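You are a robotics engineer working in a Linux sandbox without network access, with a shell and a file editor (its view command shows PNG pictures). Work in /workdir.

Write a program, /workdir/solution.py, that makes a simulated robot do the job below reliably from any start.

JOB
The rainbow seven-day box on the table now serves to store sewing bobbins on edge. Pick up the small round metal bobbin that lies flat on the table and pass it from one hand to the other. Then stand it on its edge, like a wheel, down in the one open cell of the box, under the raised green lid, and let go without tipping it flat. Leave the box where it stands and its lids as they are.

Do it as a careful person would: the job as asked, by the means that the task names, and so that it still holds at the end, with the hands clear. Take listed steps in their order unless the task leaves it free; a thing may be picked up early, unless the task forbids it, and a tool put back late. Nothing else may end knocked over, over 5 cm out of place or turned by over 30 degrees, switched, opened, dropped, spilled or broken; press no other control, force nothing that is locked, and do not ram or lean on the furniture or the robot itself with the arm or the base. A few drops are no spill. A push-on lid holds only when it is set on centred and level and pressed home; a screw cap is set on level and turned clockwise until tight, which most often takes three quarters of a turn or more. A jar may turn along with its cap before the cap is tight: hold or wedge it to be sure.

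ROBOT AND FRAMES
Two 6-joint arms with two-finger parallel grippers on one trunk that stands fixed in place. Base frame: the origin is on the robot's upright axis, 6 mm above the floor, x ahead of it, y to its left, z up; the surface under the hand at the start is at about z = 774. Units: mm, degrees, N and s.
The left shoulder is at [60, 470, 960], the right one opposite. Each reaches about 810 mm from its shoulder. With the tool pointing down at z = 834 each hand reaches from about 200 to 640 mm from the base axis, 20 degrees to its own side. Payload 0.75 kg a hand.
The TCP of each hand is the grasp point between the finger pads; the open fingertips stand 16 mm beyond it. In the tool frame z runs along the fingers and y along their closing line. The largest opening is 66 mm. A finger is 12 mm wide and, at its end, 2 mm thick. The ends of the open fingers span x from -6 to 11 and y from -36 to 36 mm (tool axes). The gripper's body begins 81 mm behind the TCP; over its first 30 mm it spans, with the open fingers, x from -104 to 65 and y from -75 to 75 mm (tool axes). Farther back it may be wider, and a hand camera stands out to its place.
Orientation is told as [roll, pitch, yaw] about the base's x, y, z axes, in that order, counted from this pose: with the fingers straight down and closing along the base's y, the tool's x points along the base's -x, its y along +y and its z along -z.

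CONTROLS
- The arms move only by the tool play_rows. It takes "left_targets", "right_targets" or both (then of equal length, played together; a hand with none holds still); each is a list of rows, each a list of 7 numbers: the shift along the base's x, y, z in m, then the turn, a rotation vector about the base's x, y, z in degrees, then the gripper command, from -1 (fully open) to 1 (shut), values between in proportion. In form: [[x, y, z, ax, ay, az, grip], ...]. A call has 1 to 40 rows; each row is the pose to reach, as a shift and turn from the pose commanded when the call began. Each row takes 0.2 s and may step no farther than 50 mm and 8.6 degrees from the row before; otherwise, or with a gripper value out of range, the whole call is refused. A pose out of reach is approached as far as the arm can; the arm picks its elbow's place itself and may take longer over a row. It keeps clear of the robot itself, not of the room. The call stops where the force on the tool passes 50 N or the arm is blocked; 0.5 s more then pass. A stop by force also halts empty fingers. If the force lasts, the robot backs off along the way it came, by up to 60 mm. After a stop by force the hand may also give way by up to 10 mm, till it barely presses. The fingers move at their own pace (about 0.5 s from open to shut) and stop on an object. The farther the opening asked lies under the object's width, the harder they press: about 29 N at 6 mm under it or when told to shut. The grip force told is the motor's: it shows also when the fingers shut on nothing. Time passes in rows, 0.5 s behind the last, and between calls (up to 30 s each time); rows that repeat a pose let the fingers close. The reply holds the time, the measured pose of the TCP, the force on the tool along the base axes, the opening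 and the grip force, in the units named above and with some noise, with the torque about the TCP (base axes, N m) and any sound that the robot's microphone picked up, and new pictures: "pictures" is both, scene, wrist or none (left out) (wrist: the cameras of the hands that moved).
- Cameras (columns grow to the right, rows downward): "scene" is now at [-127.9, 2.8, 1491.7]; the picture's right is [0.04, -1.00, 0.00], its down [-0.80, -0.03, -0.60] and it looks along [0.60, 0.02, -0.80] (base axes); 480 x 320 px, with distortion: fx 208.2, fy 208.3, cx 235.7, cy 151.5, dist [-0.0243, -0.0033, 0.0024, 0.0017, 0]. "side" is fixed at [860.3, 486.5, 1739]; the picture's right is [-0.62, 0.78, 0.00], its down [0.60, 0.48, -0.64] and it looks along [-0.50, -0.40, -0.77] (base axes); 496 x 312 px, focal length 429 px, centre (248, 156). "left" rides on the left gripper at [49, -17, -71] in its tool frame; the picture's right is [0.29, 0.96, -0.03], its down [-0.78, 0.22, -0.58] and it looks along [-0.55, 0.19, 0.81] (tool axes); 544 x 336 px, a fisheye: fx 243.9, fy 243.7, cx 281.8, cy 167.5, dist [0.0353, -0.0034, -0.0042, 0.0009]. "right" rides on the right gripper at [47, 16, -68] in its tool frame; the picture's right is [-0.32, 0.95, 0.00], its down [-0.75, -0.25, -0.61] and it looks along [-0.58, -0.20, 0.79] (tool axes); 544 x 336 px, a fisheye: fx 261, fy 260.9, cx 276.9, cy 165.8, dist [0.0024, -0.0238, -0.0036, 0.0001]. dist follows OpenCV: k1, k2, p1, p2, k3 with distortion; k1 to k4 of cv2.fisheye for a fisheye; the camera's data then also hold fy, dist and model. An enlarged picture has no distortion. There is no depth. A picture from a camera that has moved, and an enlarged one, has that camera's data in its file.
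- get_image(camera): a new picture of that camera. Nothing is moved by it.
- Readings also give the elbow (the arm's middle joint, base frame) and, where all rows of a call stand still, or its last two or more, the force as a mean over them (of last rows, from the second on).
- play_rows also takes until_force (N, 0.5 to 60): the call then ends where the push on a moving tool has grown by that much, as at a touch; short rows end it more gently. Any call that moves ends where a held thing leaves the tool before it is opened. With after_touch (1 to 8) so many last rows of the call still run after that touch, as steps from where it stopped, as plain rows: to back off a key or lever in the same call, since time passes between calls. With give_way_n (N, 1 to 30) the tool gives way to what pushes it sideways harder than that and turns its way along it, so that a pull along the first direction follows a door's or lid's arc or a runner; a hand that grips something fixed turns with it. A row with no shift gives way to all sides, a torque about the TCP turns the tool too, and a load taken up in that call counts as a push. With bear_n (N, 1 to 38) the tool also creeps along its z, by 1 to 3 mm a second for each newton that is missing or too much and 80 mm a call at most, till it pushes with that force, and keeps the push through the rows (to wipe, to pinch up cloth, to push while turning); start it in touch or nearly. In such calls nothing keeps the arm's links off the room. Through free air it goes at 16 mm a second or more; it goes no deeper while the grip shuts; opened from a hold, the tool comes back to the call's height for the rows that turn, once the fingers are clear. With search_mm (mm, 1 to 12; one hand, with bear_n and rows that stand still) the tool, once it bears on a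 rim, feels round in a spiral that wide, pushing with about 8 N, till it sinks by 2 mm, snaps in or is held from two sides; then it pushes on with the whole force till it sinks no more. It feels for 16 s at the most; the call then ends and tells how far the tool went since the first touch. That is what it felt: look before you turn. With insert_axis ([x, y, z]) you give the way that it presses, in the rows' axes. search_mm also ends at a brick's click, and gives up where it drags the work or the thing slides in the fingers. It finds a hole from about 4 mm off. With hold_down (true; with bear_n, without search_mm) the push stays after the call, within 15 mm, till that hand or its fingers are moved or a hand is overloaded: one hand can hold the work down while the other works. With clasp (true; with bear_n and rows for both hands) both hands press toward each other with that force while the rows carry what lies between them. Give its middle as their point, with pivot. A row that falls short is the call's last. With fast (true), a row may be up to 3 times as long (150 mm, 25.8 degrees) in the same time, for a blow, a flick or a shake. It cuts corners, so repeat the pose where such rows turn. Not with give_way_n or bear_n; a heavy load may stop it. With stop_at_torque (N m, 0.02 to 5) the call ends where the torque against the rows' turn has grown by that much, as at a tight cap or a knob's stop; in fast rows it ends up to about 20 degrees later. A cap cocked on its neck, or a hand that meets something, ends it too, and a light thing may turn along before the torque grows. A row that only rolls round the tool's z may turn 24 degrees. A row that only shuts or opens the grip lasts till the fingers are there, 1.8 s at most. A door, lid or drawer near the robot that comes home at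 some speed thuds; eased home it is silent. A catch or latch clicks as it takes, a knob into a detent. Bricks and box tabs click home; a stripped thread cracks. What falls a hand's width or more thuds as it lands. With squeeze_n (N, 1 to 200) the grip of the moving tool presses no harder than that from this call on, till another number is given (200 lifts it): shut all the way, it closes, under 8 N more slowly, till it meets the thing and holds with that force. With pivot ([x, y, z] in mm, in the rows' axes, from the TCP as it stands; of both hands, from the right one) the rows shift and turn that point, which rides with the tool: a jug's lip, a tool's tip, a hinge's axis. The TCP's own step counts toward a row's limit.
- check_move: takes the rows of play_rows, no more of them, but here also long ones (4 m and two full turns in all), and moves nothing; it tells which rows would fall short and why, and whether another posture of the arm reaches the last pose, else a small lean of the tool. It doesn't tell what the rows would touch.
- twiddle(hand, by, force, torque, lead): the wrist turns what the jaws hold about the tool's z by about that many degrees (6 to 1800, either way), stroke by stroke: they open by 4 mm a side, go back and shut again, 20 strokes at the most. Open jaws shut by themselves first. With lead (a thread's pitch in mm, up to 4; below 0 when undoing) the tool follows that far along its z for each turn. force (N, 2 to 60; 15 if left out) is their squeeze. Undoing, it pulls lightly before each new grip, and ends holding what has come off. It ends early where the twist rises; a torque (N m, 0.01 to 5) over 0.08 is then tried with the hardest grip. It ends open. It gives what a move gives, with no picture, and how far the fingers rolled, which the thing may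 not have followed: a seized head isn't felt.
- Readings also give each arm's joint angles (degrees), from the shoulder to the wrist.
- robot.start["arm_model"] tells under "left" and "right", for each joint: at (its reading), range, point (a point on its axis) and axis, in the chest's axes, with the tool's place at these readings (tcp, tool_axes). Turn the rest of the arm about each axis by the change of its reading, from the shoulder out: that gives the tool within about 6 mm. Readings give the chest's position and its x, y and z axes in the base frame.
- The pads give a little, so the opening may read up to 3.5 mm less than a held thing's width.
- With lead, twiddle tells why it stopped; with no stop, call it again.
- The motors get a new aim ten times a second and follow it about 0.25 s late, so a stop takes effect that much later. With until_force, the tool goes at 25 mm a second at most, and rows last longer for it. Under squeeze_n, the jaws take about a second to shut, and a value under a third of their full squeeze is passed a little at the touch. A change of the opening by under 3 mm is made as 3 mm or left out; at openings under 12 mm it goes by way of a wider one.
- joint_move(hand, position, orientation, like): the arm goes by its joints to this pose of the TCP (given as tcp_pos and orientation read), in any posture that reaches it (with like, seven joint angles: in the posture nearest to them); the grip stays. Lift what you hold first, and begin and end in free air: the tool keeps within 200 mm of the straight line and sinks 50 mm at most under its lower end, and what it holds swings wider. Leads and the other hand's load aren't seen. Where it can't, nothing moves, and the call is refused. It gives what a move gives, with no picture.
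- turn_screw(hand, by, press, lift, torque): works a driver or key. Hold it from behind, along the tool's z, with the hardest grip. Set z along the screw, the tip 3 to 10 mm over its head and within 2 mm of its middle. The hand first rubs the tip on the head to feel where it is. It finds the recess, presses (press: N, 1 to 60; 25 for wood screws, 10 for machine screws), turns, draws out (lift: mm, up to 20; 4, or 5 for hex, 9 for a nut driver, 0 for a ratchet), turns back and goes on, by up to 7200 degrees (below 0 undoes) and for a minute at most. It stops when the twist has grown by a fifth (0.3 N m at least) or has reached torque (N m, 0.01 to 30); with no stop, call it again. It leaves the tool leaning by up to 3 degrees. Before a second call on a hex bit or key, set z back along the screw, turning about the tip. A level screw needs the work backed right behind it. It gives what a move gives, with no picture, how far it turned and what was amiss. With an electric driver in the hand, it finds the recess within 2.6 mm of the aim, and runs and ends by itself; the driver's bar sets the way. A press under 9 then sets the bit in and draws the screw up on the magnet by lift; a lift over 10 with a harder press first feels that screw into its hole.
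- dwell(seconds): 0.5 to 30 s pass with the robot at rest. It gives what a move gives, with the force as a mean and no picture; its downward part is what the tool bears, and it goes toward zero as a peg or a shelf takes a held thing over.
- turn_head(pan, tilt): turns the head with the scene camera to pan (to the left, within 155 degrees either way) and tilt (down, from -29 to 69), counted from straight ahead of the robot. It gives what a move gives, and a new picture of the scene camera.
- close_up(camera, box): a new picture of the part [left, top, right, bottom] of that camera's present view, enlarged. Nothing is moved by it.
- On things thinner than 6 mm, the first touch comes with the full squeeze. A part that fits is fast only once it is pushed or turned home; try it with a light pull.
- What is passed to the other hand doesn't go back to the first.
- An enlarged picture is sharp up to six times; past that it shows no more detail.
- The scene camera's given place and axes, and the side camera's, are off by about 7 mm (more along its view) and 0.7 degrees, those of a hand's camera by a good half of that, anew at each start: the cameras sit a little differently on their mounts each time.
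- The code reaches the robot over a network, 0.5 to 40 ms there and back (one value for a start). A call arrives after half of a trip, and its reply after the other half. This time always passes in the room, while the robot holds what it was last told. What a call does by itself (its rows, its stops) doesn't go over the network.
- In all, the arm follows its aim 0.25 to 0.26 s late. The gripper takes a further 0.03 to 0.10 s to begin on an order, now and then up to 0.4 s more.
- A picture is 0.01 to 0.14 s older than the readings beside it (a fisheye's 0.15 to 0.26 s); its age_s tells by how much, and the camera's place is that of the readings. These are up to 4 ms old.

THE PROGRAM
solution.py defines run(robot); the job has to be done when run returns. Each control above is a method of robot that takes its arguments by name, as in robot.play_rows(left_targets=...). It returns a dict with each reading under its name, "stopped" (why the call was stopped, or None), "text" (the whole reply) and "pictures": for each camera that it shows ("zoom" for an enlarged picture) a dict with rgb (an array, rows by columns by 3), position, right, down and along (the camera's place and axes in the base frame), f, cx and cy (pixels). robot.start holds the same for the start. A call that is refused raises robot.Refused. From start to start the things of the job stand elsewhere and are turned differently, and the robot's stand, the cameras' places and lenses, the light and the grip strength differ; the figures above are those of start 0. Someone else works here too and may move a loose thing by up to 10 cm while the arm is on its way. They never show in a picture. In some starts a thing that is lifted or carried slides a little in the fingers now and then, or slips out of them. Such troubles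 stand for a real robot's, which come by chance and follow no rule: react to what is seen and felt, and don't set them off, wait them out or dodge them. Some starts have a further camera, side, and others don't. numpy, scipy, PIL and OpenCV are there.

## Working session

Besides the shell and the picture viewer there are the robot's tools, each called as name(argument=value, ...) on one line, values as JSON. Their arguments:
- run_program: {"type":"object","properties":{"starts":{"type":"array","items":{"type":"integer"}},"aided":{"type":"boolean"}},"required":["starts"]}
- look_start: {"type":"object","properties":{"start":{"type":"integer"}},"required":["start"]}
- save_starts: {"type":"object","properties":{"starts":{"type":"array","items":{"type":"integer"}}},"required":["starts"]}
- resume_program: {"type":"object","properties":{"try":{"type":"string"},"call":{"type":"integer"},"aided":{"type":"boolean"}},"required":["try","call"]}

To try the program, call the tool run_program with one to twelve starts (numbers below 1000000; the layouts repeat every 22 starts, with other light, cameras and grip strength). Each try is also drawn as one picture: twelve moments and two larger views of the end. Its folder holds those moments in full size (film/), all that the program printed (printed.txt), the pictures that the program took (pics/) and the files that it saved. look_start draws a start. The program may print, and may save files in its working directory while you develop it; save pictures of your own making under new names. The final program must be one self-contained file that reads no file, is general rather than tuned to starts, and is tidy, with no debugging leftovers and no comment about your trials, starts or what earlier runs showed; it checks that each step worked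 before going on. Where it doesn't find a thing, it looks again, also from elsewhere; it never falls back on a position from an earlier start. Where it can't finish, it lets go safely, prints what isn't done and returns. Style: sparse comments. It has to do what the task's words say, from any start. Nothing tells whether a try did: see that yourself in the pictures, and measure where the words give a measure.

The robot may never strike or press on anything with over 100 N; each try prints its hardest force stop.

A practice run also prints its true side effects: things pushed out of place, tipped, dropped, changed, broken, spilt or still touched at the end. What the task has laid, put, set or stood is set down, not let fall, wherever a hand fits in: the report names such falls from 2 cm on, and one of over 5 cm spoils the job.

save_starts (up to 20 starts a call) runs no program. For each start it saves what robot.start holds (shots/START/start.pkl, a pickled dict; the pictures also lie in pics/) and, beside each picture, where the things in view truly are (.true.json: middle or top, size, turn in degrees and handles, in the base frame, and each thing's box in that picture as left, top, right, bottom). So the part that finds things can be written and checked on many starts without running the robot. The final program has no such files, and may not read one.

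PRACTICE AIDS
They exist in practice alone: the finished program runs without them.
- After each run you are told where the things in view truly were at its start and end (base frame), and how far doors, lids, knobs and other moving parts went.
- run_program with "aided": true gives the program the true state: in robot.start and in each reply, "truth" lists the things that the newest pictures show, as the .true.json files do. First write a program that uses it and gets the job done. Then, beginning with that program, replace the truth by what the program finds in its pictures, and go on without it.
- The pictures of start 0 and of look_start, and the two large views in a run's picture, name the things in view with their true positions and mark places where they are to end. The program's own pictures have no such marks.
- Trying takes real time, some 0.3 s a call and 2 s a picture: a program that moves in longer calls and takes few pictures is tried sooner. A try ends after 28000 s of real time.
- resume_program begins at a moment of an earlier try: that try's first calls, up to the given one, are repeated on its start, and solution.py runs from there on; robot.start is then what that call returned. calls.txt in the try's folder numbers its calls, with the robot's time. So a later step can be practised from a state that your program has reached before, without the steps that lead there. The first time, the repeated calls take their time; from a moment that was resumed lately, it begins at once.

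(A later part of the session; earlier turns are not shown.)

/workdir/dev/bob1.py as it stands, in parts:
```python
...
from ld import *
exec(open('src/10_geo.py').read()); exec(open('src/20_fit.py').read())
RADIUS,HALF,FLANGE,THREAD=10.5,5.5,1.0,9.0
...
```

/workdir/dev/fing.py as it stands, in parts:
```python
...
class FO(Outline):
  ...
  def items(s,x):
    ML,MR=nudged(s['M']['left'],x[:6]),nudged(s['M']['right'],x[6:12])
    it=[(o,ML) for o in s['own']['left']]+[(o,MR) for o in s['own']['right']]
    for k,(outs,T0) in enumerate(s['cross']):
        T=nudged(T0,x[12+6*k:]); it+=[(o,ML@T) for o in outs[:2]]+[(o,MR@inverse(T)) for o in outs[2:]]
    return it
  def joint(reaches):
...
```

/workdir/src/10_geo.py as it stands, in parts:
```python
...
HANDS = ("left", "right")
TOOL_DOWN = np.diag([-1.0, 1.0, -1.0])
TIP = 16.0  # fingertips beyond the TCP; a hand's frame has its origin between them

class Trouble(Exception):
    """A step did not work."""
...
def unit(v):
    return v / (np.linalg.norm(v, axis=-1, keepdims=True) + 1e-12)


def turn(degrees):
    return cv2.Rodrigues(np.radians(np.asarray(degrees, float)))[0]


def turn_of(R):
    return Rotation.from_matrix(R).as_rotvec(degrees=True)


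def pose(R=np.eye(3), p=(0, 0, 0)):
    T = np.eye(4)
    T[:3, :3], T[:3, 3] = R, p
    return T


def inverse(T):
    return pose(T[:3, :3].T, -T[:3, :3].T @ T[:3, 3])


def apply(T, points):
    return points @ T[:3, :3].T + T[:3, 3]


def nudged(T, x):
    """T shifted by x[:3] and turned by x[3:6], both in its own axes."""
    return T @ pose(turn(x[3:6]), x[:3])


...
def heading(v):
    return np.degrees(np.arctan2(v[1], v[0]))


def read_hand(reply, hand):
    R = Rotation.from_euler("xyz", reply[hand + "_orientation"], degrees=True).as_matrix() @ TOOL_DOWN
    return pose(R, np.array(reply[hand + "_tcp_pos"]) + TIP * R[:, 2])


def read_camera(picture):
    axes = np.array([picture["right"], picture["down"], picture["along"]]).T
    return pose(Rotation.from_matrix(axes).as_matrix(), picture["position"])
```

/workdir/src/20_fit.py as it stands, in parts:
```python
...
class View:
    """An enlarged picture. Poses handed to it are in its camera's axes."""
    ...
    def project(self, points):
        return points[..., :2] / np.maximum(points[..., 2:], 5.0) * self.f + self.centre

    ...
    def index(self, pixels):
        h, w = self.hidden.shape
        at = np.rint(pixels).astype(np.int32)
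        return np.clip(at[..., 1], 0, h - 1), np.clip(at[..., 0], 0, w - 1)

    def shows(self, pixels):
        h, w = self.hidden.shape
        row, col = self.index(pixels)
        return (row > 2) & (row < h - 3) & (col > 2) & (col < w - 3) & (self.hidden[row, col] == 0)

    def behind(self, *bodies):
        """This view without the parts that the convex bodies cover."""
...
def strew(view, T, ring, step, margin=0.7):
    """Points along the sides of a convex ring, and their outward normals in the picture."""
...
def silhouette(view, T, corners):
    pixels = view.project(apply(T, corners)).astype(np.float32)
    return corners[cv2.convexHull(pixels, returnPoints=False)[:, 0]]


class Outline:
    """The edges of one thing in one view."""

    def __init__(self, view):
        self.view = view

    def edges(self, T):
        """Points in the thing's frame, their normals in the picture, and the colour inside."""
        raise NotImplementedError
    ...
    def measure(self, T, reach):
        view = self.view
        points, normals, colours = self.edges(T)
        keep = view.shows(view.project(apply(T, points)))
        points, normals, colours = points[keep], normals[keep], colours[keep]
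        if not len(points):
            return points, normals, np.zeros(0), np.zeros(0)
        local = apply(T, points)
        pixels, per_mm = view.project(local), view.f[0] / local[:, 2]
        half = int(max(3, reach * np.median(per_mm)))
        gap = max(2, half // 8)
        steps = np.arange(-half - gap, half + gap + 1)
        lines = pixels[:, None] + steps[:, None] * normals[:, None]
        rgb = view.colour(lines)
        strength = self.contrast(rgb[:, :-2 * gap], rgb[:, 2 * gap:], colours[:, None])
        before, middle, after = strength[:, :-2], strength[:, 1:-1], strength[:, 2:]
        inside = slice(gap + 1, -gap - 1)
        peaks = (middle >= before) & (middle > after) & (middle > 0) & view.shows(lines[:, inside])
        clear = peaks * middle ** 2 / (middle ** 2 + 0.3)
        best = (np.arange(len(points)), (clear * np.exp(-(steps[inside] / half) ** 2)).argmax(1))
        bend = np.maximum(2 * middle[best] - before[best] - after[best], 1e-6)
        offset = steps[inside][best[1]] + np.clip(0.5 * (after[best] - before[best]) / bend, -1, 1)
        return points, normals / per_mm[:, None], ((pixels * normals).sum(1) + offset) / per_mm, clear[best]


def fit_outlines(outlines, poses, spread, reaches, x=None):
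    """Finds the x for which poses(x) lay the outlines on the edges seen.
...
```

View /workdir/v/a.png

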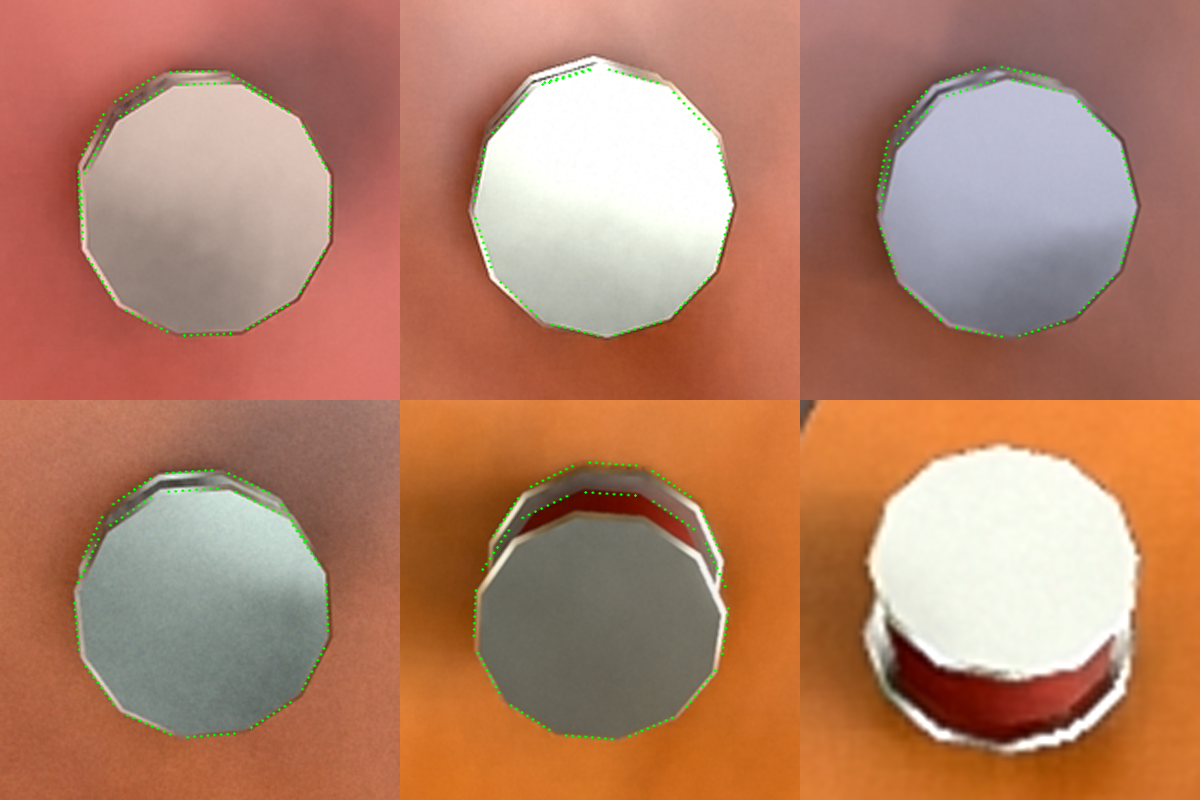

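```bash
cd /workdir; python3 - <<'E'
s=open('src/10_geo.py').read()
s=s.replace('TIP = 16.0  # fingertips beyond the TCP; a hand\'s frame has its origin between them','TIP = np.array([4.5, 0.0, 14.6])  # from the TCP; a hand\'s frame has its origin between the fingertips')
s=s.replace('+ TIP * R[:, 2])','+ R @ TIP)')
open('src/10_geo.py','w').write(s)
E
cat > src/30_things.py <<'E'

# ---------------------------------------------------------------- the fingers

def finger(opening, side, length=30.0):
    """Corners of a finger's wedge-shaped end."""
    return np.array([[x, side * (opening / 2 + y), -d] for d in (0.0, length)
                     for x in (-4.9 - 0.36 * d, 4.9 + 0.203 * d) for y in (0.1 * d, 1.45 + 0.452 * d)])


def fingers(T, opening, length=55.0):
    return [apply(T, finger(opening, side, length)) for side in (1, -1)]


class FingersOutline(Outline):
    def __init__(self, view, opening):
        super().__init__(view)
        self.opening = opening

    def edges(self, T):
        parts = []
        for side in (1, -1):
            points, normals = strew(self.view, T, silhouette(self.view, T, finger(self.opening, side)), 0.8, 0.4)
            other = self.view.project(apply(T, finger(self.opening, -side, 55.0)))
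            keep = (points[:, 2] > -28) & ~covered(self.view.project(apply(T, points)), other)
            parts.append((points[keep], normals[keep]))
        points, normals = map(np.vstack, zip(*parts))
        return points, normals, np.zeros_like(points)

    def contrast(self, inner, outer, colour):
        return np.log((outer.max(-1) + 15) / (inner.max(-1) + 15)) / 0.6

    def match(self, T, shifts, blur):
        """How much dark-to-light edge the outline meets after each of the shifts."""
        view = self.view
        points, normals, _ = self.edges(T)
        weight = np.exp(points[::2, 2] / 15)
        pixels = view.project(apply(T, points[::2]).astype(np.float32) + shifts[:, None].astype(np.float32))
        width = blur * view.f[0] / 100
        light = cv2.GaussianBlur(np.log(view.rgb.max(-1) + 15), (0, 0), width / 2)
        light[~view.shows(np.indices(light.shape)[::-1].transpose(1, 2, 0))] = np.nan
        rise = light[view.index(pixels + width * normals[::2])] - light[view.index(pixels - width * normals[::2])]
        return np.nan_to_num(np.clip(rise, -0.2, 0.7), nan=0.15) @ weight


# ---------------------------------------------------------------- the bobbin (axis along its z)

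RADIUS, HALF_WIDTH = 10.5, 5.5
FACE_RADIUS, THREAD_RADIUS, FLANGE = 10.2, 8.5, 0.8


def dodecagon(radius, z):
    corner = np.radians(np.arange(15, 360, 30))
    return np.stack([radius * np.cos(corner), radius * np.sin(corner), np.full(12, z)], 1)


BOBBIN = np.vstack([dodecagon(RADIUS, HALF_WIDTH), dodecagon(RADIUS, -HALF_WIDTH)])


class BobbinOutline(Outline):
    """The near face from within, and the rim of the far flange from without."""

    def edges(self, T):
        view, near = self.view, np.sign(inverse(T)[2, 3])
        face, outward = strew(view, T, dodecagon(FACE_RADIUS, near * HALF_WIDTH), 0.6, 0.5)
        rim, away = strew(view, T, dodecagon(RADIUS, -near * (HALF_WIDTH - FLANGE / 2)), 0.9, 0.5)
        front = view.project(apply(T, np.vstack([dodecagon(RADIUS + 0.8, near * HALF_WIDTH),
                                                 dodecagon(RADIUS - 0.3, -near * HALF_WIDTH * 0.8)])))
        keep = ~covered(view.project(apply(T, rim)), front)
        points, normals = np.vstack([face, rim[keep]]), np.vstack([outward, -away[keep]])
        inner = view.project(apply(T, points)) - normals * 1.4 * view.f[0] / T[2, 3]
        return points, normals, view.colour(inner[None])[0]

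    def contrast(self, inner, outer, colour):
        off_inner, off_outer = np.linalg.norm(inner - colour, axis=-1), np.linalg.norm(outer - colour, axis=-1)
        first = (off_outer > off_inner) / (1 + (off_inner / (12 + 0.4 * off_outer)) ** 4)
        return np.linalg.norm(inner - outer, axis=-1) / 22 * first


def fit_bobbin(view, guess, shift=10.0, tilt=3.0, reaches=(2, 1.4, 1, 0.7, 0.5)):
    """The bobbin's pose near guess, and the share of its outline that is seen there."""
    outline, fits = BobbinOutline(view), []
    for spin in (0, -10, 10):
        x, share, count = fit_outlines([outline], lambda x: [nudged(guess, x)], [shift] * 3 + [tilt, tilt, 20],
                                       reaches, [0, 0, 0, 0, 0, spin])
        fits.append((nudged(guess, x), share[0] * min(1, count[0] / 50)))
    return max(fits, key=lambda fit: fit[1])


def find_bobbin(view, guess, span, depths=(-12, 0, 12), tilt=3.0):
    """Like fit_bobbin, after a search for its face within span of guess."""
    steps = np.arange(-span, span + 0.1, 1.0)
    shifts = np.array(list(itertools.product(steps, steps, depths)))
    spokes = np.vstack([dodecagon(1.0, 0), dodecagon(0.97, 0) @ turn(15 * Z)])
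    centres = shifts[:, None] + np.sign(inverse(guess)[2, 3]) * HALF_WIDTH * Z
    core, inner, outer = (view.project(apply(guess, centres + r * spokes)) for r in (6.5, 9.0, 11.4))
    rise = np.linalg.norm(view.rgb[view.index(inner)] - view.rgb[view.index(outer)], axis=-1)
    rough = np.linalg.norm(view.rgb[view.index(inner)] - view.rgb[view.index(core)], axis=-1)
    score = np.where(view.shows(outer), rise / (rise + 2 * rough + 20), 0.15).mean(1)
    fits = [fit_bobbin(view, guess @ pose(p=shift), tilt=tilt) for shift in peaks(shifts * [1, 1, 1], score, 2, 8)]
    return max(fits, key=lambda fit: fit[1])


# ---------------------------------------------------------------- the box
# Its frame: over the open cell's middle, level with the shut lids; x to Sunday, y to the hinges.

PITCH = 26.0
BOX_HEIGHT, CELL_DEPTH, WALL_TOP = 25.0, 23.4, -3.0
CELL_HALF = np.array([12.25, 19.6])
LID = np.array(list(itertools.product((-11.95, 11.95), (-21.9, 19.9), (0.0, -1.3))))
LID_HUES = {-1: (42, 72), 1: (172, 214), 2: (214, 266), 3: (266, 322)}
CHROMA = np.array([[0.707, -0.707, 0.0], [0.408, 0.408, -0.816]]).T


class BoxOutline(Outline):
    """The edges of the six shut lids."""

    def edges(self, T):
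        view, parts = self.view, [(np.zeros((0, 3)), np.zeros((0, 2)), np.zeros((0, 3)))]
        for day in (-3, -2, -1, 1, 2, 3):
            middle = day * PITCH * X
            if apply(T, LID + middle)[:, 2].min() < 15:
                continue
            points, normals = strew(view, T, silhouette(view, T, LID + middle), 1.2, 1.2)
            own, along = points - middle, np.abs(points[:, 0])
            tab = (own[:, 1] < LID[0, 1] + 0.1) & (np.abs(own[:, 0]) < 8.5)
            in_gap = (np.abs(own[:, 0]) > LID[-1, 0] - 0.1) & (own[:, 2] < 0) & (along > PITCH) & (along < 3 * PITCH)
            inner = view.project(apply(T, own * [0.7, 0.7, 0] + middle))
            inner, keep = inner[view.shows(inner)], ~tab & ~in_gap
            if len(inner) >= 5:
                colour = np.median(view.colour(inner[None])[0], 0)
                parts.append((points[keep], normals[keep], np.tile(colour, (keep.sum(), 1))))
        return tuple(map(np.vstack, zip(*parts)))

    def contrast(self, inner, outer, colour):
        lit = outer.max(-1) > 0.4 * colour.max(-1)
        inner, outer, colour = inner @ CHROMA, outer @ CHROMA, colour @ CHROMA
        alike = np.exp(((unit(inner) * unit(colour)).sum(-1) - 1) / 0.12)
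        return ((inner - outer) * unit(colour - outer)).sum(-1) / 25 * alike * lit


def fit_box(view, guess, tilt=4.0, reaches=(6, 5, 4, 3, 2, 1.5, 1, 1)):
    x, share, count = fit_outlines([BoxOutline(view)], lambda x: [nudged(guess, x)],
                                   [20, 20, 20, tilt, tilt, 8], reaches)
    return nudged(guess, x), share[0] * min(1, count[0] / 120)


def level_grid(low, high, z, cell):
    x, y = np.meshgrid(np.arange(low[0], high[0], cell), np.arange(low[1], high[1], cell))
    return np.stack([x, y, np.full_like(x, z)], -1)


def spot_box(view, world, grid):
    """Where on a level grid the row of lid colours lies, and how plainly."""
    cell = grid[0, 1, 0] - grid[0, 0, 0]
    pixels = view.project(apply(world, grid))
    hue, saturation, value = cv2.split(cv2.cvtColor(view.colour(pixels) / 255, cv2.COLOR_RGB2HSV))
    coloured = (saturation > 0.16) & (value > 0.3) & view.shows(pixels)
    lids = {}
    for day, (low, high) in LID_HUES.items():
        mask = cv2.medianBlur((coloured & (hue >= low) & (hue < high)).astype(np.float32), 3)
        mask = cv2.morphologyEx(mask, cv2.MORPH_CLOSE, disc(7 / cell))
        lids[day] = cv2.GaussianBlur(mask, (0, 0), 10 / cell) - cv2.GaussianBlur(mask, (0, 0), 30 / cell)
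    best = (None, -np.inf)
    for yaw in range(0, 360, 3):
        u = turn(yaw * Z)[:2, 0] * PITCH / cell
        score = sum(cv2.warpAffine(lid, np.float32([[1, 0, -day * u[0]], [0, 1, -day * u[1]]]), lid.shape[::-1])
                    for day, lid in lids.items()) / len(lids)
        at = np.unravel_index(score.argmax(), score.shape)
        if score[at] > best[1]:
            best = (pose(turn(yaw * Z), grid[at]), score[at])
    return best

E
python3 - <<'E'
s=open('/workdir/src/20_fit.py').read()
s=s.replace('''class Outline:''','''def covered(pixels, corners):
    """Which pixels lie inside the convex hull of corners."""
    hull = cv2.convexHull(corners.astype(np.float32))[:, 0]
    side, to = np.roll(hull, -1, 0) - hull, pixels[..., None, :] - hull
    return (side[:, 0] * to[..., 1] - side[:, 1] * to[..., 0] > 0).all(-1)


def peaks(places, score, count, apart):
    """The best few places that lie apart from each other."""
    score, found = score.astype(float), []
    while len(found) < count and np.isfinite(score.max()):
        found.append(places[score.argmax()])
        score[np.linalg.norm(places - found[-1], axis=1) < apart] = -np.inf
    return found


def disc(radius):
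    return cv2.getStructuringElement(cv2.MORPH_ELLIPSE, (2 * int(round(radius)) + 1,) * 2)


class Outline:''').replace("peaks = (middle","crest = (middle").replace("clear = peaks *","clear = crest *")
open('/workdir/src/20_fit.py','w').write(s)
E
cat > src/40_rig.py <<'E'

# ---------------------------------------------------------------- the robot

JOINTS = [0, 1, 3, 4, 5, 6]  # waist, shoulder, elbow, forearm roll, wrist pitch, wrist roll


class Arm:
    """Kinematics in degrees and mm, and what the arm was last told."""

    def __init__(self, model, chest):
        self.at, self.range = np.array(model["at"])[JOINTS], np.array(model["range"])[JOINTS]
        self.points = apply(chest, np.array(model["point"])[JOINTS])
        self.axes = unit(np.array(model["axis"])[JOINTS]) @ chest[:3, :3].T
        R = Rotation.from_matrix(np.array(model["tool_axes"]).T).as_matrix()
        self.rest = chest @ pose(R, model["tcp"] + R @ TIP)
        self.aim = self.at.copy()
        self.grip = -1.0
        self.learnt = np.zeros((2, 6))

    def forward(self, q):
        """The hand's pose, and its shift and turn for a radian of each joint."""
        T, axes, points = np.eye(4), [], []
        for axis, point, angle in zip(self.axes, self.points, q - self.at):
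            axes.append(T[:3, :3] @ axis)
            points.append(apply(T, point))
            R = turn(axis * angle)
            T = T @ pose(R, point - R @ point)
        T = T @ self.rest
        return T, np.vstack([np.cross(axes, T[:3, 3] - points).T, np.transpose(axes)])

    def solve(self, goal, q):
        """The joint angles near q that reach goal, or None."""
        scale = np.array([1, 1, 1, 200, 200, 200])
        for _ in range(30):
            T, J = self.forward(q)
            miss = scale * np.r_[goal[:3, 3] - T[:3, 3], np.radians(turn_of(goal[:3, :3] @ T[:3, :3].T))]
            if np.abs(miss).max() < 0.02:
                within = (q > self.range[:, 0] + 3).all() and (q < self.range[:, 1] - 3).all()
                return q if within and q[2] > 18 and q[4] > 5 else None
            J = J * scale[:, None]
            step = np.degrees(np.linalg.solve(J.T @ J + np.eye(6), J.T @ miss))
            q = q + step * min(1, 25 / np.abs(step).max())
        return None

    def posture(self, goal):
        """The elbow-up joint angles that reach goal, or None."""
        wrist = apply(goal @ inverse(self.rest), self.points[4]) - self.points[1]
        if np.linalg.norm(wrist) > 605:
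            return None
        q = np.array([heading(wrist) * np.sign(self.axes[0, 2]), 30, 70, 0, 70, 0])
        R = self.forward(q)[0][:3, :3]
        twist = R.T @ goal[:3, :3]
        roll = np.degrees(np.arctan2(twist[1, 0] - twist[0, 1], twist[0, 0] + twist[1, 1]))
        roll *= np.sign(self.axes[5] @ self.rest[:3, 2])
        for q[5] in (roll, roll - 360 * np.sign(roll)):
            found = self.solve(goal, q)
            if found is not None:
                return found
        return None

    def lag(self, q):
        """Command minus angle of each joint while it turns backward, and while it turns forward."""
        T, J = self.forward(q)
        lever = (np.cross(J[3:].T, T[:3, 2])[:, 2] * 130 - J[2]) / 100
        free = np.array([[-0.15, -0.06, -1.28, -0.12, -0.28, -0.21], [0.15, 0.62, -0.35, 0.08, 0.25, 0.21]])
        loaded = np.array([[0, -0.52, 0.16, -0.8, -0.3, 0], [0, -0.18, 0.15, -1.0, -0.5, 0]])
        return free + loaded * lever + self.learnt


class Rig:
    """Moves, grips and looks. World poses are those that the readings imply."""

    def __init__(self, robot):
        self.robot = robot
        self.now = start = robot.start
        chest = pose(np.array(start["chest axes"]).T, start["chest position"])
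        self.arms = {hand: Arm(start["arm_model"][hand], chest) for hand in HANDS}
        self.lenses = dict(start["pictures"])
        self.mounts = {hand: inverse(read_camera(self.lenses[hand])) @ read_hand(start, hand) for hand in HANDS}

    def hand(self, hand):
        return read_hand(self.now, hand)

    def opening(self, hand):
        return self.now[hand + "_opening"]

    def angles(self, hand):
        read = np.array(self.now[hand + "_joint angles"])[JOINTS]
        exact = self.arms[hand].solve(self.hand(hand), read)
        return read if exact is None else exact

    def world(self, camera):
        """From the base frame to the camera's."""
        if camera in HANDS:
            return self.mounts[camera] @ inverse(self.hand(camera))
        return inverse(read_camera(self.lenses[camera]))

    def play(self, hand, aims):
        arm = self.arms[hand]
        for first in range(0, len(aims), 20):
            part = aims[first:first + 20]
            start, *path = (arm.forward(q)[0] @ pose(p=-TIP) for q in [arm.aim] + part)
            rows = [[*(T[:3, 3] - start[:3, 3]) / 1000, *turn_of(T[:3, :3] @ start[:3, :3].T), arm.grip] for T in path]
            self.now = self.robot.play_rows(**{hand + "_targets": np.array(rows).tolist()})
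            arm.aim = part[-1]
            if self.now["stopped"]:
                arm.aim = self.angles(hand)
                raise Trouble(f"the {hand} arm stopped: {self.now['stopped']}")

    def move_joints(self, hand, *ways, step=30.0):
        """Goes through the joint angles given, leading each joint by its friction."""
        arm = self.arms[hand]
        q, aims = self.angles(hand), [self.arms[hand].aim]
        lead = arm.aim - q
        for goal in ways:
            low, high = arm.lag(goal)
            change, ease = goal - q, 0.2 * (high - low)
            lead = np.where(change > 0.04, high, np.where(change < -0.04, low, np.clip(lead, low + ease, high - ease)))
            for aim, longest in ((q + lead, 35.0), (goal + lead, step)):
                begin = aims[-1]
                rates = [arm.forward(begin + s * (aim - begin))[1] @ np.radians(aim - begin) for s in (0, 0.5, 1)]
                count = int(max(max(np.linalg.norm(r[:3]) / longest, np.linalg.norm(r[3:]) / 0.13) for r in rates)) + 1
                aims += list(np.linspace(begin, aim, count + 1)[1:])
            q = goal
        self.play(hand, aims[1:] + aims[-1:])

    def move(self, hand, *goals, step=12.0):
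        """Goes by short, nearly straight ways through the poses given."""
        ways = [self.angles(hand)]
        for goal in goals:
            ways.append(self.arms[hand].solve(goal, ways[-1]))
            if ways[-1] is None:
                raise Trouble(f"the {hand} hand cannot reach {np.round(goal[:3, 3])}")
        self.move_joints(hand, *ways[1:], step=step)

    def travel(self, hand, goal, floor):
        """Goes a long way, with the fingertips above floor until they are over goal."""
        arm, begin = self.arms[hand], self.angles(hand)
        end = arm.posture(goal)
        if end is None:
            raise Trouble(f"the {hand} hand cannot reach {np.round(goal[:3, 3])}")
        start, ways = self.hand(hand)[:3, 3], []
        for s in np.linspace(0, 1, 6):
            q = begin + s * (end - begin)
            place = start + s * (goal[:3, 3] - start)
            place[2] = max(place[2], floor)
            raised = arm.solve(pose(arm.forward(q)[0][:3, :3], place), q)
            if raised is None:
                T, J = arm.forward(q)
                raised = q + np.eye(6)[1] * np.degrees((place[2] - T[2, 3]) / J[2, 1])
            ways.append(raised)
        self.move_joints(hand, *ways, end)

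    def park(self, hand):
        """Takes the hand out of the head's view; a joint move also makes its commanded pose known."""
        arm = self.arms[hand]
        shoulder = arm.points[1]
        goal = pose(TOOL_DOWN, shoulder + [200, -0.1 * shoulder[1], 40])
        q = arm.posture(goal)
        try:
            self.now = self.robot.joint_move(hand=hand, position=apply(goal, -TIP).tolist(), orientation=[0, 0, 0],
                                             like=np.insert(q, 2, 0).tolist())
            arm.aim = self.angles(hand) if self.now["stopped"] else q
        except self.robot.Refused:
            self.travel(hand, goal, self.hand(hand)[2, 3])

    def jaws(self, hand, opening):
        arm = self.arms[hand]
        arm.grip = float(np.clip(1 - opening / 33, -1, 1))
        self.play(hand, [arm.aim] * 2)
        return self.opening(hand)

    def turn_head(self, pan, tilt):
        self.now = self.robot.turn_head(pan=pan, tilt=tilt)
        self.lenses["scene"] = self.now["pictures"]["scene"]

    def look(self, camera, point, radius):
        """An enlarged view of what lies within radius of a point of the base frame."""
        lens, local = self.lenses[camera], apply(self.world(camera), point)
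        off_axis = np.arctan2(np.hypot(*local[:2]), local[2])
        out = off_axis if lens.get("model") == "fisheye" else np.tan(off_axis)
        size = np.array(np.shape(lens["rgb"])[1::-1])
        half = np.clip(lens["f"] * np.arctan2(radius, np.linalg.norm(local)), 20, size.min() / 2 - 10)
        middle = np.clip([lens["cx"], lens["cy"]] + lens["f"] * out * unit(local[:2]), half, size - half)
        box = np.rint(np.r_[middle - half, middle + half]).astype(int).tolist()
        return View(self.robot.close_up(camera=camera, box=box)["pictures"]["zoom"])

    def look_past_fingers(self, hand, point, radius):
        return self.look(hand, point, radius).behind(*fingers(self.mounts[hand], self.opening(hand)))

    def calibrate(self, hand, openings):
        """Finds from the fingers' outlines where the hand truly is for its camera."""
        outlines, mount = [], self.mounts[hand]
        for opening in openings:
            opening = self.jaws(hand, opening)
            outlines.append(FingersOutline(self.look(hand, self.hand(hand)[:3, 3], opening / 2 + 16), opening))
        shifts = np.array(list(itertools.product(np.arange(-12.0, 13, 2), repeat=3)))
        score = sum(outline.match(mount, shifts @ mount[:3, :3].T, 2.0) for outline in outlines)
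        fits = [fit_outlines(outlines, lambda x: [nudged(mount, x)] * len(outlines), [6, 6, 6, 0.4, 0.4, 0.4],
                             (3, 2, 1.3, 0.8, 0.6), [*shift, 0, 0, 0]) for shift in peaks(shifts, score, 3, 5)]
        x, share, _ = max(fits, key=lambda fit: fit[1].mean())
        if share.mean() > 0.5:
            self.mounts[hand] = nudged(mount, x)
        return share.mean() > 0.5

E
cat > dev/surv.py <<'E'
def run(robot):
    import pickle
    rig=Rig(robot); L=[('start',robot.start)]
    for h in HANDS: rig.park(h)
    rig.turn_head(2,48); L.append(('scene',rig.now))
    for box in ([125,95,275,195],[200,95,350,195],[125,78,350,228]):
        L.append(('z',robot.close_up(camera='scene',box=box)))
    pickle.dump(L,open('log.pkl','wb'))
E
cat src/[1-4]*.py dev/surv.py > solution.py
```

```text
(no output)
```

run_program(starts=[9,4], aided=true)

```text
start 9: the program ran to its end; ended at 4 s after 6 calls; force stops 0; side effects: none; picture: runs/006_start9/film.png
truly, at the start (base frame, mm): bobbin middle [602.0, 198.0, 788.0], turned -46.0 degrees; thursday cell of the pill box top [378.0, -8.0, 784.0], turned -19.0 degrees; thursday lid of the pill box middle [390.0, 25.0, 824.0], turned to 125.0 degrees (shut 0.0, open 125.0); wednesday lid of the pill box middle [353.0, 0.0, 807.0], turned to -0.0 degrees (shut 0.0, open 125.0); tuesday lid of the pill box middle [329.0, 9.0, 807.0], turned to -0.0 degrees (shut 0.0, open 125.0); friday lid of the pill box middle [403.0, -17.0, 807.0], turned to -0.0 degrees (shut 0.0, open 125.0); monday lid of the pill box middle [304.0, 17.0, 807.0], turned to -0.0 degrees (shut 0.0, open 125.0); saturday lid of the pill box middle [427.0, -26.0, 807.0], turned to -0.0 degrees (shut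 0.0, open 125.0); pill box middle [378.0, -8.0, 794.0], turned -19.0 degrees; sunday lid of the pill box middle [452.0, -34.0, 807.0], turned to -0.0 degrees (shut 0.0, open 125.0); sugar loaf slice middle [658.0, 400.0, 800.0], turned -123.0 degrees; saucer middle [658.0, 400.0, 791.0], turned -144.0 degrees; copper jug middle [720.0, 294.0, 864.0], turned -9.0 degrees
truly, at the end (base frame, mm): bobbin middle [602.0, 198.0, 788.0], turned -46.0 degrees; thursday cell of the pill box top [378.0, -8.0, 784.0], turned -19.0 degrees; sugar loaf slice middle [658.0, 400.0, 800.0], turned -123.0 degrees
truly, parts that move: thursday lid of the pill box turns from 0 (shut) to 125 (open) degrees: 125 at the start, 125 to 125 on the way, 125 at the end; wednesday lid of the pill box turns from 0 (shut) to 125 (open) degrees: -0 at the start, -0 to -0 on the way, -0 at the end; tuesday lid of the pill box turns from 0 (shut) to 125 (open) degrees: -0 at the start, -0 to -0 on the way, -0 at the end; friday lid of the pill box turns from 0 (shut) to 125 (open) degrees: -0 at the start, -0 to -0 on the way, -0 at the end; monday lid of the pill box turns from 0 (shut) to 125 (open) degrees: -0 at the start, -0 to -0 on the way, -0 at the end; saturday lid of the pill box turns from 0 (shut) to 125 (open) degrees: -0 at the start, -0 to -0 on the way, -0 at the end; sunday lid of the pill box turns from 0 (shut) to 125 (open) degrees: -0 at the start, -0 to -0 on the way, -0 at the end

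start 4: the program ran to its end; ended at 5 s after 6 calls; force stops 0; side effects: none; picture: runs/006_start4/film.png
truly, at the start (base frame, mm): bobbin middle [348.0, 154.0, 789.0], turned -36.0 degrees; thursday cell of the pill box top [432.0, -183.0, 785.0], turned -78.0 degrees; tuesday lid of the pill box middle [420.0, -133.0, 808.0], turned to -0.0 degrees (shut 0.0, open 125.0); wednesday lid of the pill box middle [426.0, -158.0, 808.0], turned to -0.0 degrees (shut 0.0, open 125.0); monday lid of the pill box middle [415.0, -107.0, 808.0], turned to -0.0 degrees (shut 0.0, open 125.0); thursday lid of the pill box middle [466.0, -176.0, 825.0], turned to 125.0 degrees (shut 0.0, open 125.0); friday lid of the pill box middle [436.0, -209.0, 808.0], turned to -0.0 degrees (shut 0.0, open 125.0); saturday lid of the pill box middle [442.0, -234.0, 808.0], turned to -0.0 degrees (shut 0.0, open 125.0); pill box middle [432.0, -183.0, 795.0], turned -78.0 degrees; sunday lid of the pill box middle [447.0, -260.0, 808.0], turned to -0.0 degrees (shut 0.0, open 125.0)
truly, at the end (base frame, mm): bobbin middle [348.0, 154.0, 789.0], turned -36.0 degrees; thursday cell of the pill box top [432.0, -183.0, 785.0], turned -78.0 degrees; sunday lid of the pill box middle [447.0, -260.0, 808.0], turned to -0.0 degrees (shut 0.0, open 125.0); saturday lid of the pill box middle [442.0, -234.0, 808.0], turned to -0.0 degrees (shut 0.0, open 125.0); friday lid of the pill box middle [436.0, -209.0, 808.0], turned to -0.0 degrees (shut 0.0, open 125.0); sugar loaf slice middle [534.0, 363.0, 800.0], turned -88.0 degrees; saucer middle [534.0, 363.0, 793.0], turned -110.0 degrees; pill box middle [432.0, -183.0, 795.0], turned -78.0 degrees; thursday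 lid of the pill box middle [466.0, -176.0, 825.0], turned to 125.0 degrees (shut 0.0, open 125.0); wednesday lid of the pill box middle [426.0, -158.0, 808.0], turned to -0.0 degrees (shut 0.0, open 125.0); tuesday lid of the pill box middle [420.0, -133.0, 808.0], turned to -0.0 degrees (shut 0.0, open 125.0); monday lid of the pill box middle [415.0, -107.0, 808.0], turned to -0.0 degrees (shut 0.0, open 125.0); sugar hammer middle [618.0, 501.0, 794.0], turned -42.0 degrees
truly, parts that move: tuesday lid of the pill box turns from 0 (shut) to 125 (open) degrees: -0 at the start, -0 to -0 on the way, -0 at the end; wednesday lid of the pill box turns from 0 (shut) to 125 (open) degrees: -0 at the start, -0 to -0 on the way, -0 at the end; monday lid of the pill box turns from 0 (shut) to 125 (open) degrees: -0 at the start, -0 to -0 on the way, -0 at the end; thursday lid of the pill box turns from 0 (shut) to 125 (open) degrees: 125 at the start, 125 to 125 on the way, 125 at the end; friday lid of the pill box turns from 0 (shut) to 125 (open) degrees: -0 at the start, -0 to -0 on the way, -0 at the end; saturday lid of the pill box turns from 0 (shut) to 125 (open) degrees: -0 at the start, -0 to -0 on the way, -0 at the end; sunday lid of the pill box turns from 0 (shut) to 125 (open) degrees: -0 at the start, -0 to -0 on the way, -0 at the end
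```

```bash
cd /workdir && ls . src dev runs && cat src/10_geo.py src/20_fit.py
```

```text
.:
dev
lay.py
mont.py
pics
runs
shots
solution.py
src
start0
v

dev:
an1.py
an2.py
an3.py
base0.py
bob1.py
box1.py
dz.npy
e1.py
e2.py
e3.py
fing.py
kin.py
ld.py
plot.py
surv.py

runs:
003_start1
004_start1
004_start2
005_start2
005_start29
005_start36
005_start5
006_start4
006_start9

src:
10_geo.py
20_fit.py
30_things.py
40_rig.py
import itertools

import cv2
import numpy as np
from scipy.spatial.transform import Rotation

X, Y, Z = np.eye(3)
HANDS = ("left", "right")
TOOL_DOWN = np.diag([-1.0, 1.0, -1.0])
TIP = np.array([4.5, 0.0, 14.6])  # from the TCP; a hand's frame has its origin between the fingertips


class Trouble(Exception):
    """A step did not work."""


# ---------------------------------------------------------------- geometry

def unit(v):
    return v / (np.linalg.norm(v, axis=-1, keepdims=True) + 1e-12)


def turn(degrees):
    return cv2.Rodrigues(np.radians(np.asarray(degrees, float)))[0]


def turn_of(R):
    return Rotation.from_matrix(R).as_rotvec(degrees=True)


def pose(R=np.eye(3), p=(0, 0, 0)):
    T = np.eye(4)
    T[:3, :3], T[:3, 3] = R, p
    return T


def inverse(T):
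    return pose(T[:3, :3].T, -T[:3, :3].T @ T[:3, 3])


def apply(T, points):
    return points @ T[:3, :3].T + T[:3, 3]


def nudged(T, x):
    """T shifted by x[:3] and turned by x[3:6], both in its own axes."""
    return T @ pose(turn(x[3:6]), x[:3])


def shifted(T, d):
    return pose(T[:3, :3], T[:3, 3] + d)


def heading(v):
    return np.degrees(np.arctan2(v[1], v[0]))


def read_hand(reply, hand):
    R = Rotation.from_euler("xyz", reply[hand + "_orientation"], degrees=True).as_matrix() @ TOOL_DOWN
    return pose(R, np.array(reply[hand + "_tcp_pos"]) + R @ TIP)


def read_camera(picture):
    axes = np.array([picture["right"], picture["down"], picture["along"]]).T
    return pose(Rotation.from_matrix(axes).as_matrix(), picture["position"])


# ---------------------------------------------------------------- fitting outlines to pictures

class View:
    """An enlarged picture. Poses handed to it are in its camera's axes."""

    def __init__(self, picture):
        self.rgb = cv2.GaussianBlur(np.asarray(picture["rgb"], np.float32), (0, 0), 0.8)
        self.f = np.array([picture["f"], picture.get("fy", picture["f"])])
        self.centre = np.array([picture["cx"], picture["cy"]]) - 0.5
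        self.hidden = np.zeros(self.rgb.shape[:2], np.uint8)

    def project(self, points):
        return points[..., :2] / np.maximum(points[..., 2:], 5.0) * self.f + self.centre

    def ray(self, pixels):
        xy = (np.asarray(pixels) - self.centre) / self.f
        return unit(np.concatenate([xy, np.ones_like(xy[..., :1])], -1))

    def colour(self, pixels):
        return cv2.remap(self.rgb, pixels.astype(np.float32), None, cv2.INTER_LINEAR,
                         borderMode=cv2.BORDER_REPLICATE)

    def index(self, pixels):
        h, w = self.hidden.shape
        at = np.rint(pixels).astype(np.int32)
        return np.clip(at[..., 1], 0, h - 1), np.clip(at[..., 0], 0, w - 1)

    def shows(self, pixels):
        h, w = self.hidden.shape
        row, col = self.index(pixels)
        return (row > 2) & (row < h - 3) & (col > 2) & (col < w - 3) & (self.hidden[row, col] == 0)

    def behind(self, *bodies):
        """This view without the parts that the convex bodies cover."""
        other = View.__new__(View)
        other.__dict__.update(self.__dict__, hidden=self.hidden.copy())
        for corners in bodies:
            hull = cv2.convexHull(np.rint(self.project(corners)).astype(np.int32))
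            cv2.fillConvexPoly(other.hidden, hull, 1)
            cv2.polylines(other.hidden, [hull], True, 1, max(3, int(self.f[0] / 80)))
        return other


def strew(view, T, ring, step, margin=0.7):
    """Points along the sides of a convex ring, and their outward normals in the picture."""
    pixels = view.project(apply(T, ring))
    points, normals = [np.zeros((0, 3))], [np.zeros((0, 2))]
    for a, b, u, v in zip(ring, np.roll(ring, -1, 0), pixels, np.roll(pixels, -1, 0)):
        length = np.linalg.norm(v - u) * apply(T, a)[2] / view.f[0]
        if length < 2.2 * margin:
            continue
        count = int(min(length / step, 60)) + 1
        share = (margin + (np.arange(count) + 0.5) / count * (length - 2 * margin)) / length
        normal = unit(np.array([v[1] - u[1], u[0] - v[0]]))
        normal *= np.sign(normal @ (u - pixels.mean(0)))
        points.append(a + share[:, None] * (b - a))
        normals.append(np.tile(normal, (count, 1)))
    return np.vstack(points), np.vstack(normals)


def silhouette(view, T, corners):
    pixels = view.project(apply(T, corners)).astype(np.float32)
    return corners[cv2.convexHull(pixels, returnPoints=False)[:, 0]]


def covered(pixels, corners):
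    """Which pixels lie inside the convex hull of corners."""
    hull = cv2.convexHull(corners.astype(np.float32))[:, 0]
    side, to = np.roll(hull, -1, 0) - hull, pixels[..., None, :] - hull
    return (side[:, 0] * to[..., 1] - side[:, 1] * to[..., 0] > 0).all(-1)


def peaks(places, score, count, apart):
    """The best few places that lie apart from each other."""
    score, found = score.astype(float), []
    while len(found) < count and np.isfinite(score.max()):
        found.append(places[score.argmax()])
        score[np.linalg.norm(places - found[-1], axis=1) < apart] = -np.inf
    return found


def disc(radius):
    return cv2.getStructuringElement(cv2.MORPH_ELLIPSE, (2 * int(round(radius)) + 1,) * 2)


class Outline:
    """The edges of one thing in one view."""

    def __init__(self, view):
        self.view = view

    def edges(self, T):
        """Points in the thing's frame, their normals in the picture, and the colour inside."""
        raise NotImplementedError

    def contrast(self, inner, outer, colour):
        """How much each step from inner to outer looks like this edge; 1 is a clear one."""
        raise NotImplementedError

    def measure(self, T, reach):
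        view = self.view
        points, normals, colours = self.edges(T)
        keep = view.shows(view.project(apply(T, points)))
        points, normals, colours = points[keep], normals[keep], colours[keep]
        if not len(points):
            return points, normals, np.zeros(0), np.zeros(0)
        local = apply(T, points)
        pixels, per_mm = view.project(local), view.f[0] / local[:, 2]
        half = int(max(3, reach * np.median(per_mm)))
        gap = max(2, half // 8)
        steps = np.arange(-half - gap, half + gap + 1)
        lines = pixels[:, None] + steps[:, None] * normals[:, None]
        rgb = view.colour(lines)
        strength = self.contrast(rgb[:, :-2 * gap], rgb[:, 2 * gap:], colours[:, None])
        before, middle, after = strength[:, :-2], strength[:, 1:-1], strength[:, 2:]
        inside = slice(gap + 1, -gap - 1)
        crest = (middle >= before) & (middle > after) & (middle > 0) & view.shows(lines[:, inside])
        clear = crest * middle ** 2 / (middle ** 2 + 0.3)
        best = (np.arange(len(points)), (clear * np.exp(-(steps[inside] / half) ** 2)).argmax(1))
        bend = np.maximum(2 * middle[best] - before[best] - after[best], 1e-6)
        offset = steps[inside][best[1]] + np.clip(0.5 * (after[best] - before[best]) / bend, -1, 1)
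        return points, normals / per_mm[:, None], ((pixels * normals).sum(1) + offset) / per_mm, clear[best]


def fit_outlines(outlines, poses, spread, reaches, x=None):
    """Finds the x for which poses(x) lay the outlines on the edges seen.

    spread is the prior on x, reaches the search widths in mm. Gives x and, for each
    outline, the share of it that lies on an edge and the number of its points in view.
    """
    spread = np.asarray(spread, float)
    x = np.zeros(len(spread)) if x is None else np.array(x, float)

    def misses(x, found):
        return [(o.view.project(apply(T, points)) * normals).sum(1) - at
                for o, T, (points, normals, at, _) in zip(outlines, poses(x), found)]

    for reach in reaches:
        found = [o.measure(T, reach) for o, T in zip(outlines, poses(x))]
        clear = np.concatenate([f[3] for f in found])
        miss = np.concatenate(misses(x, found))
        J = np.stack([(np.concatenate(misses(x + d, found)) - miss) / 1e-3 for d in 1e-3 * np.eye(len(x))], 1)
        step, noise = np.zeros(len(x)), 0.25 * reach
        for width in (3, 2, 1, 1):
            weight = clear / (1 + ((miss + J @ step) / (width * noise)) ** 2) ** 2 / noise ** 2
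            step = -np.linalg.solve(J.T * weight @ J + np.diag(spread ** -2), J.T * weight @ miss + x / spread ** 2)
        x += step
    on_edge = [f[3] * (np.abs(m) < 0.45 * reaches[-1]) for f, m in zip(found, misses(x, found))]
    return x, np.array([e.sum() / max(len(e), 1) for e in on_edge]), np.array([len(e) for e in on_edge])
```

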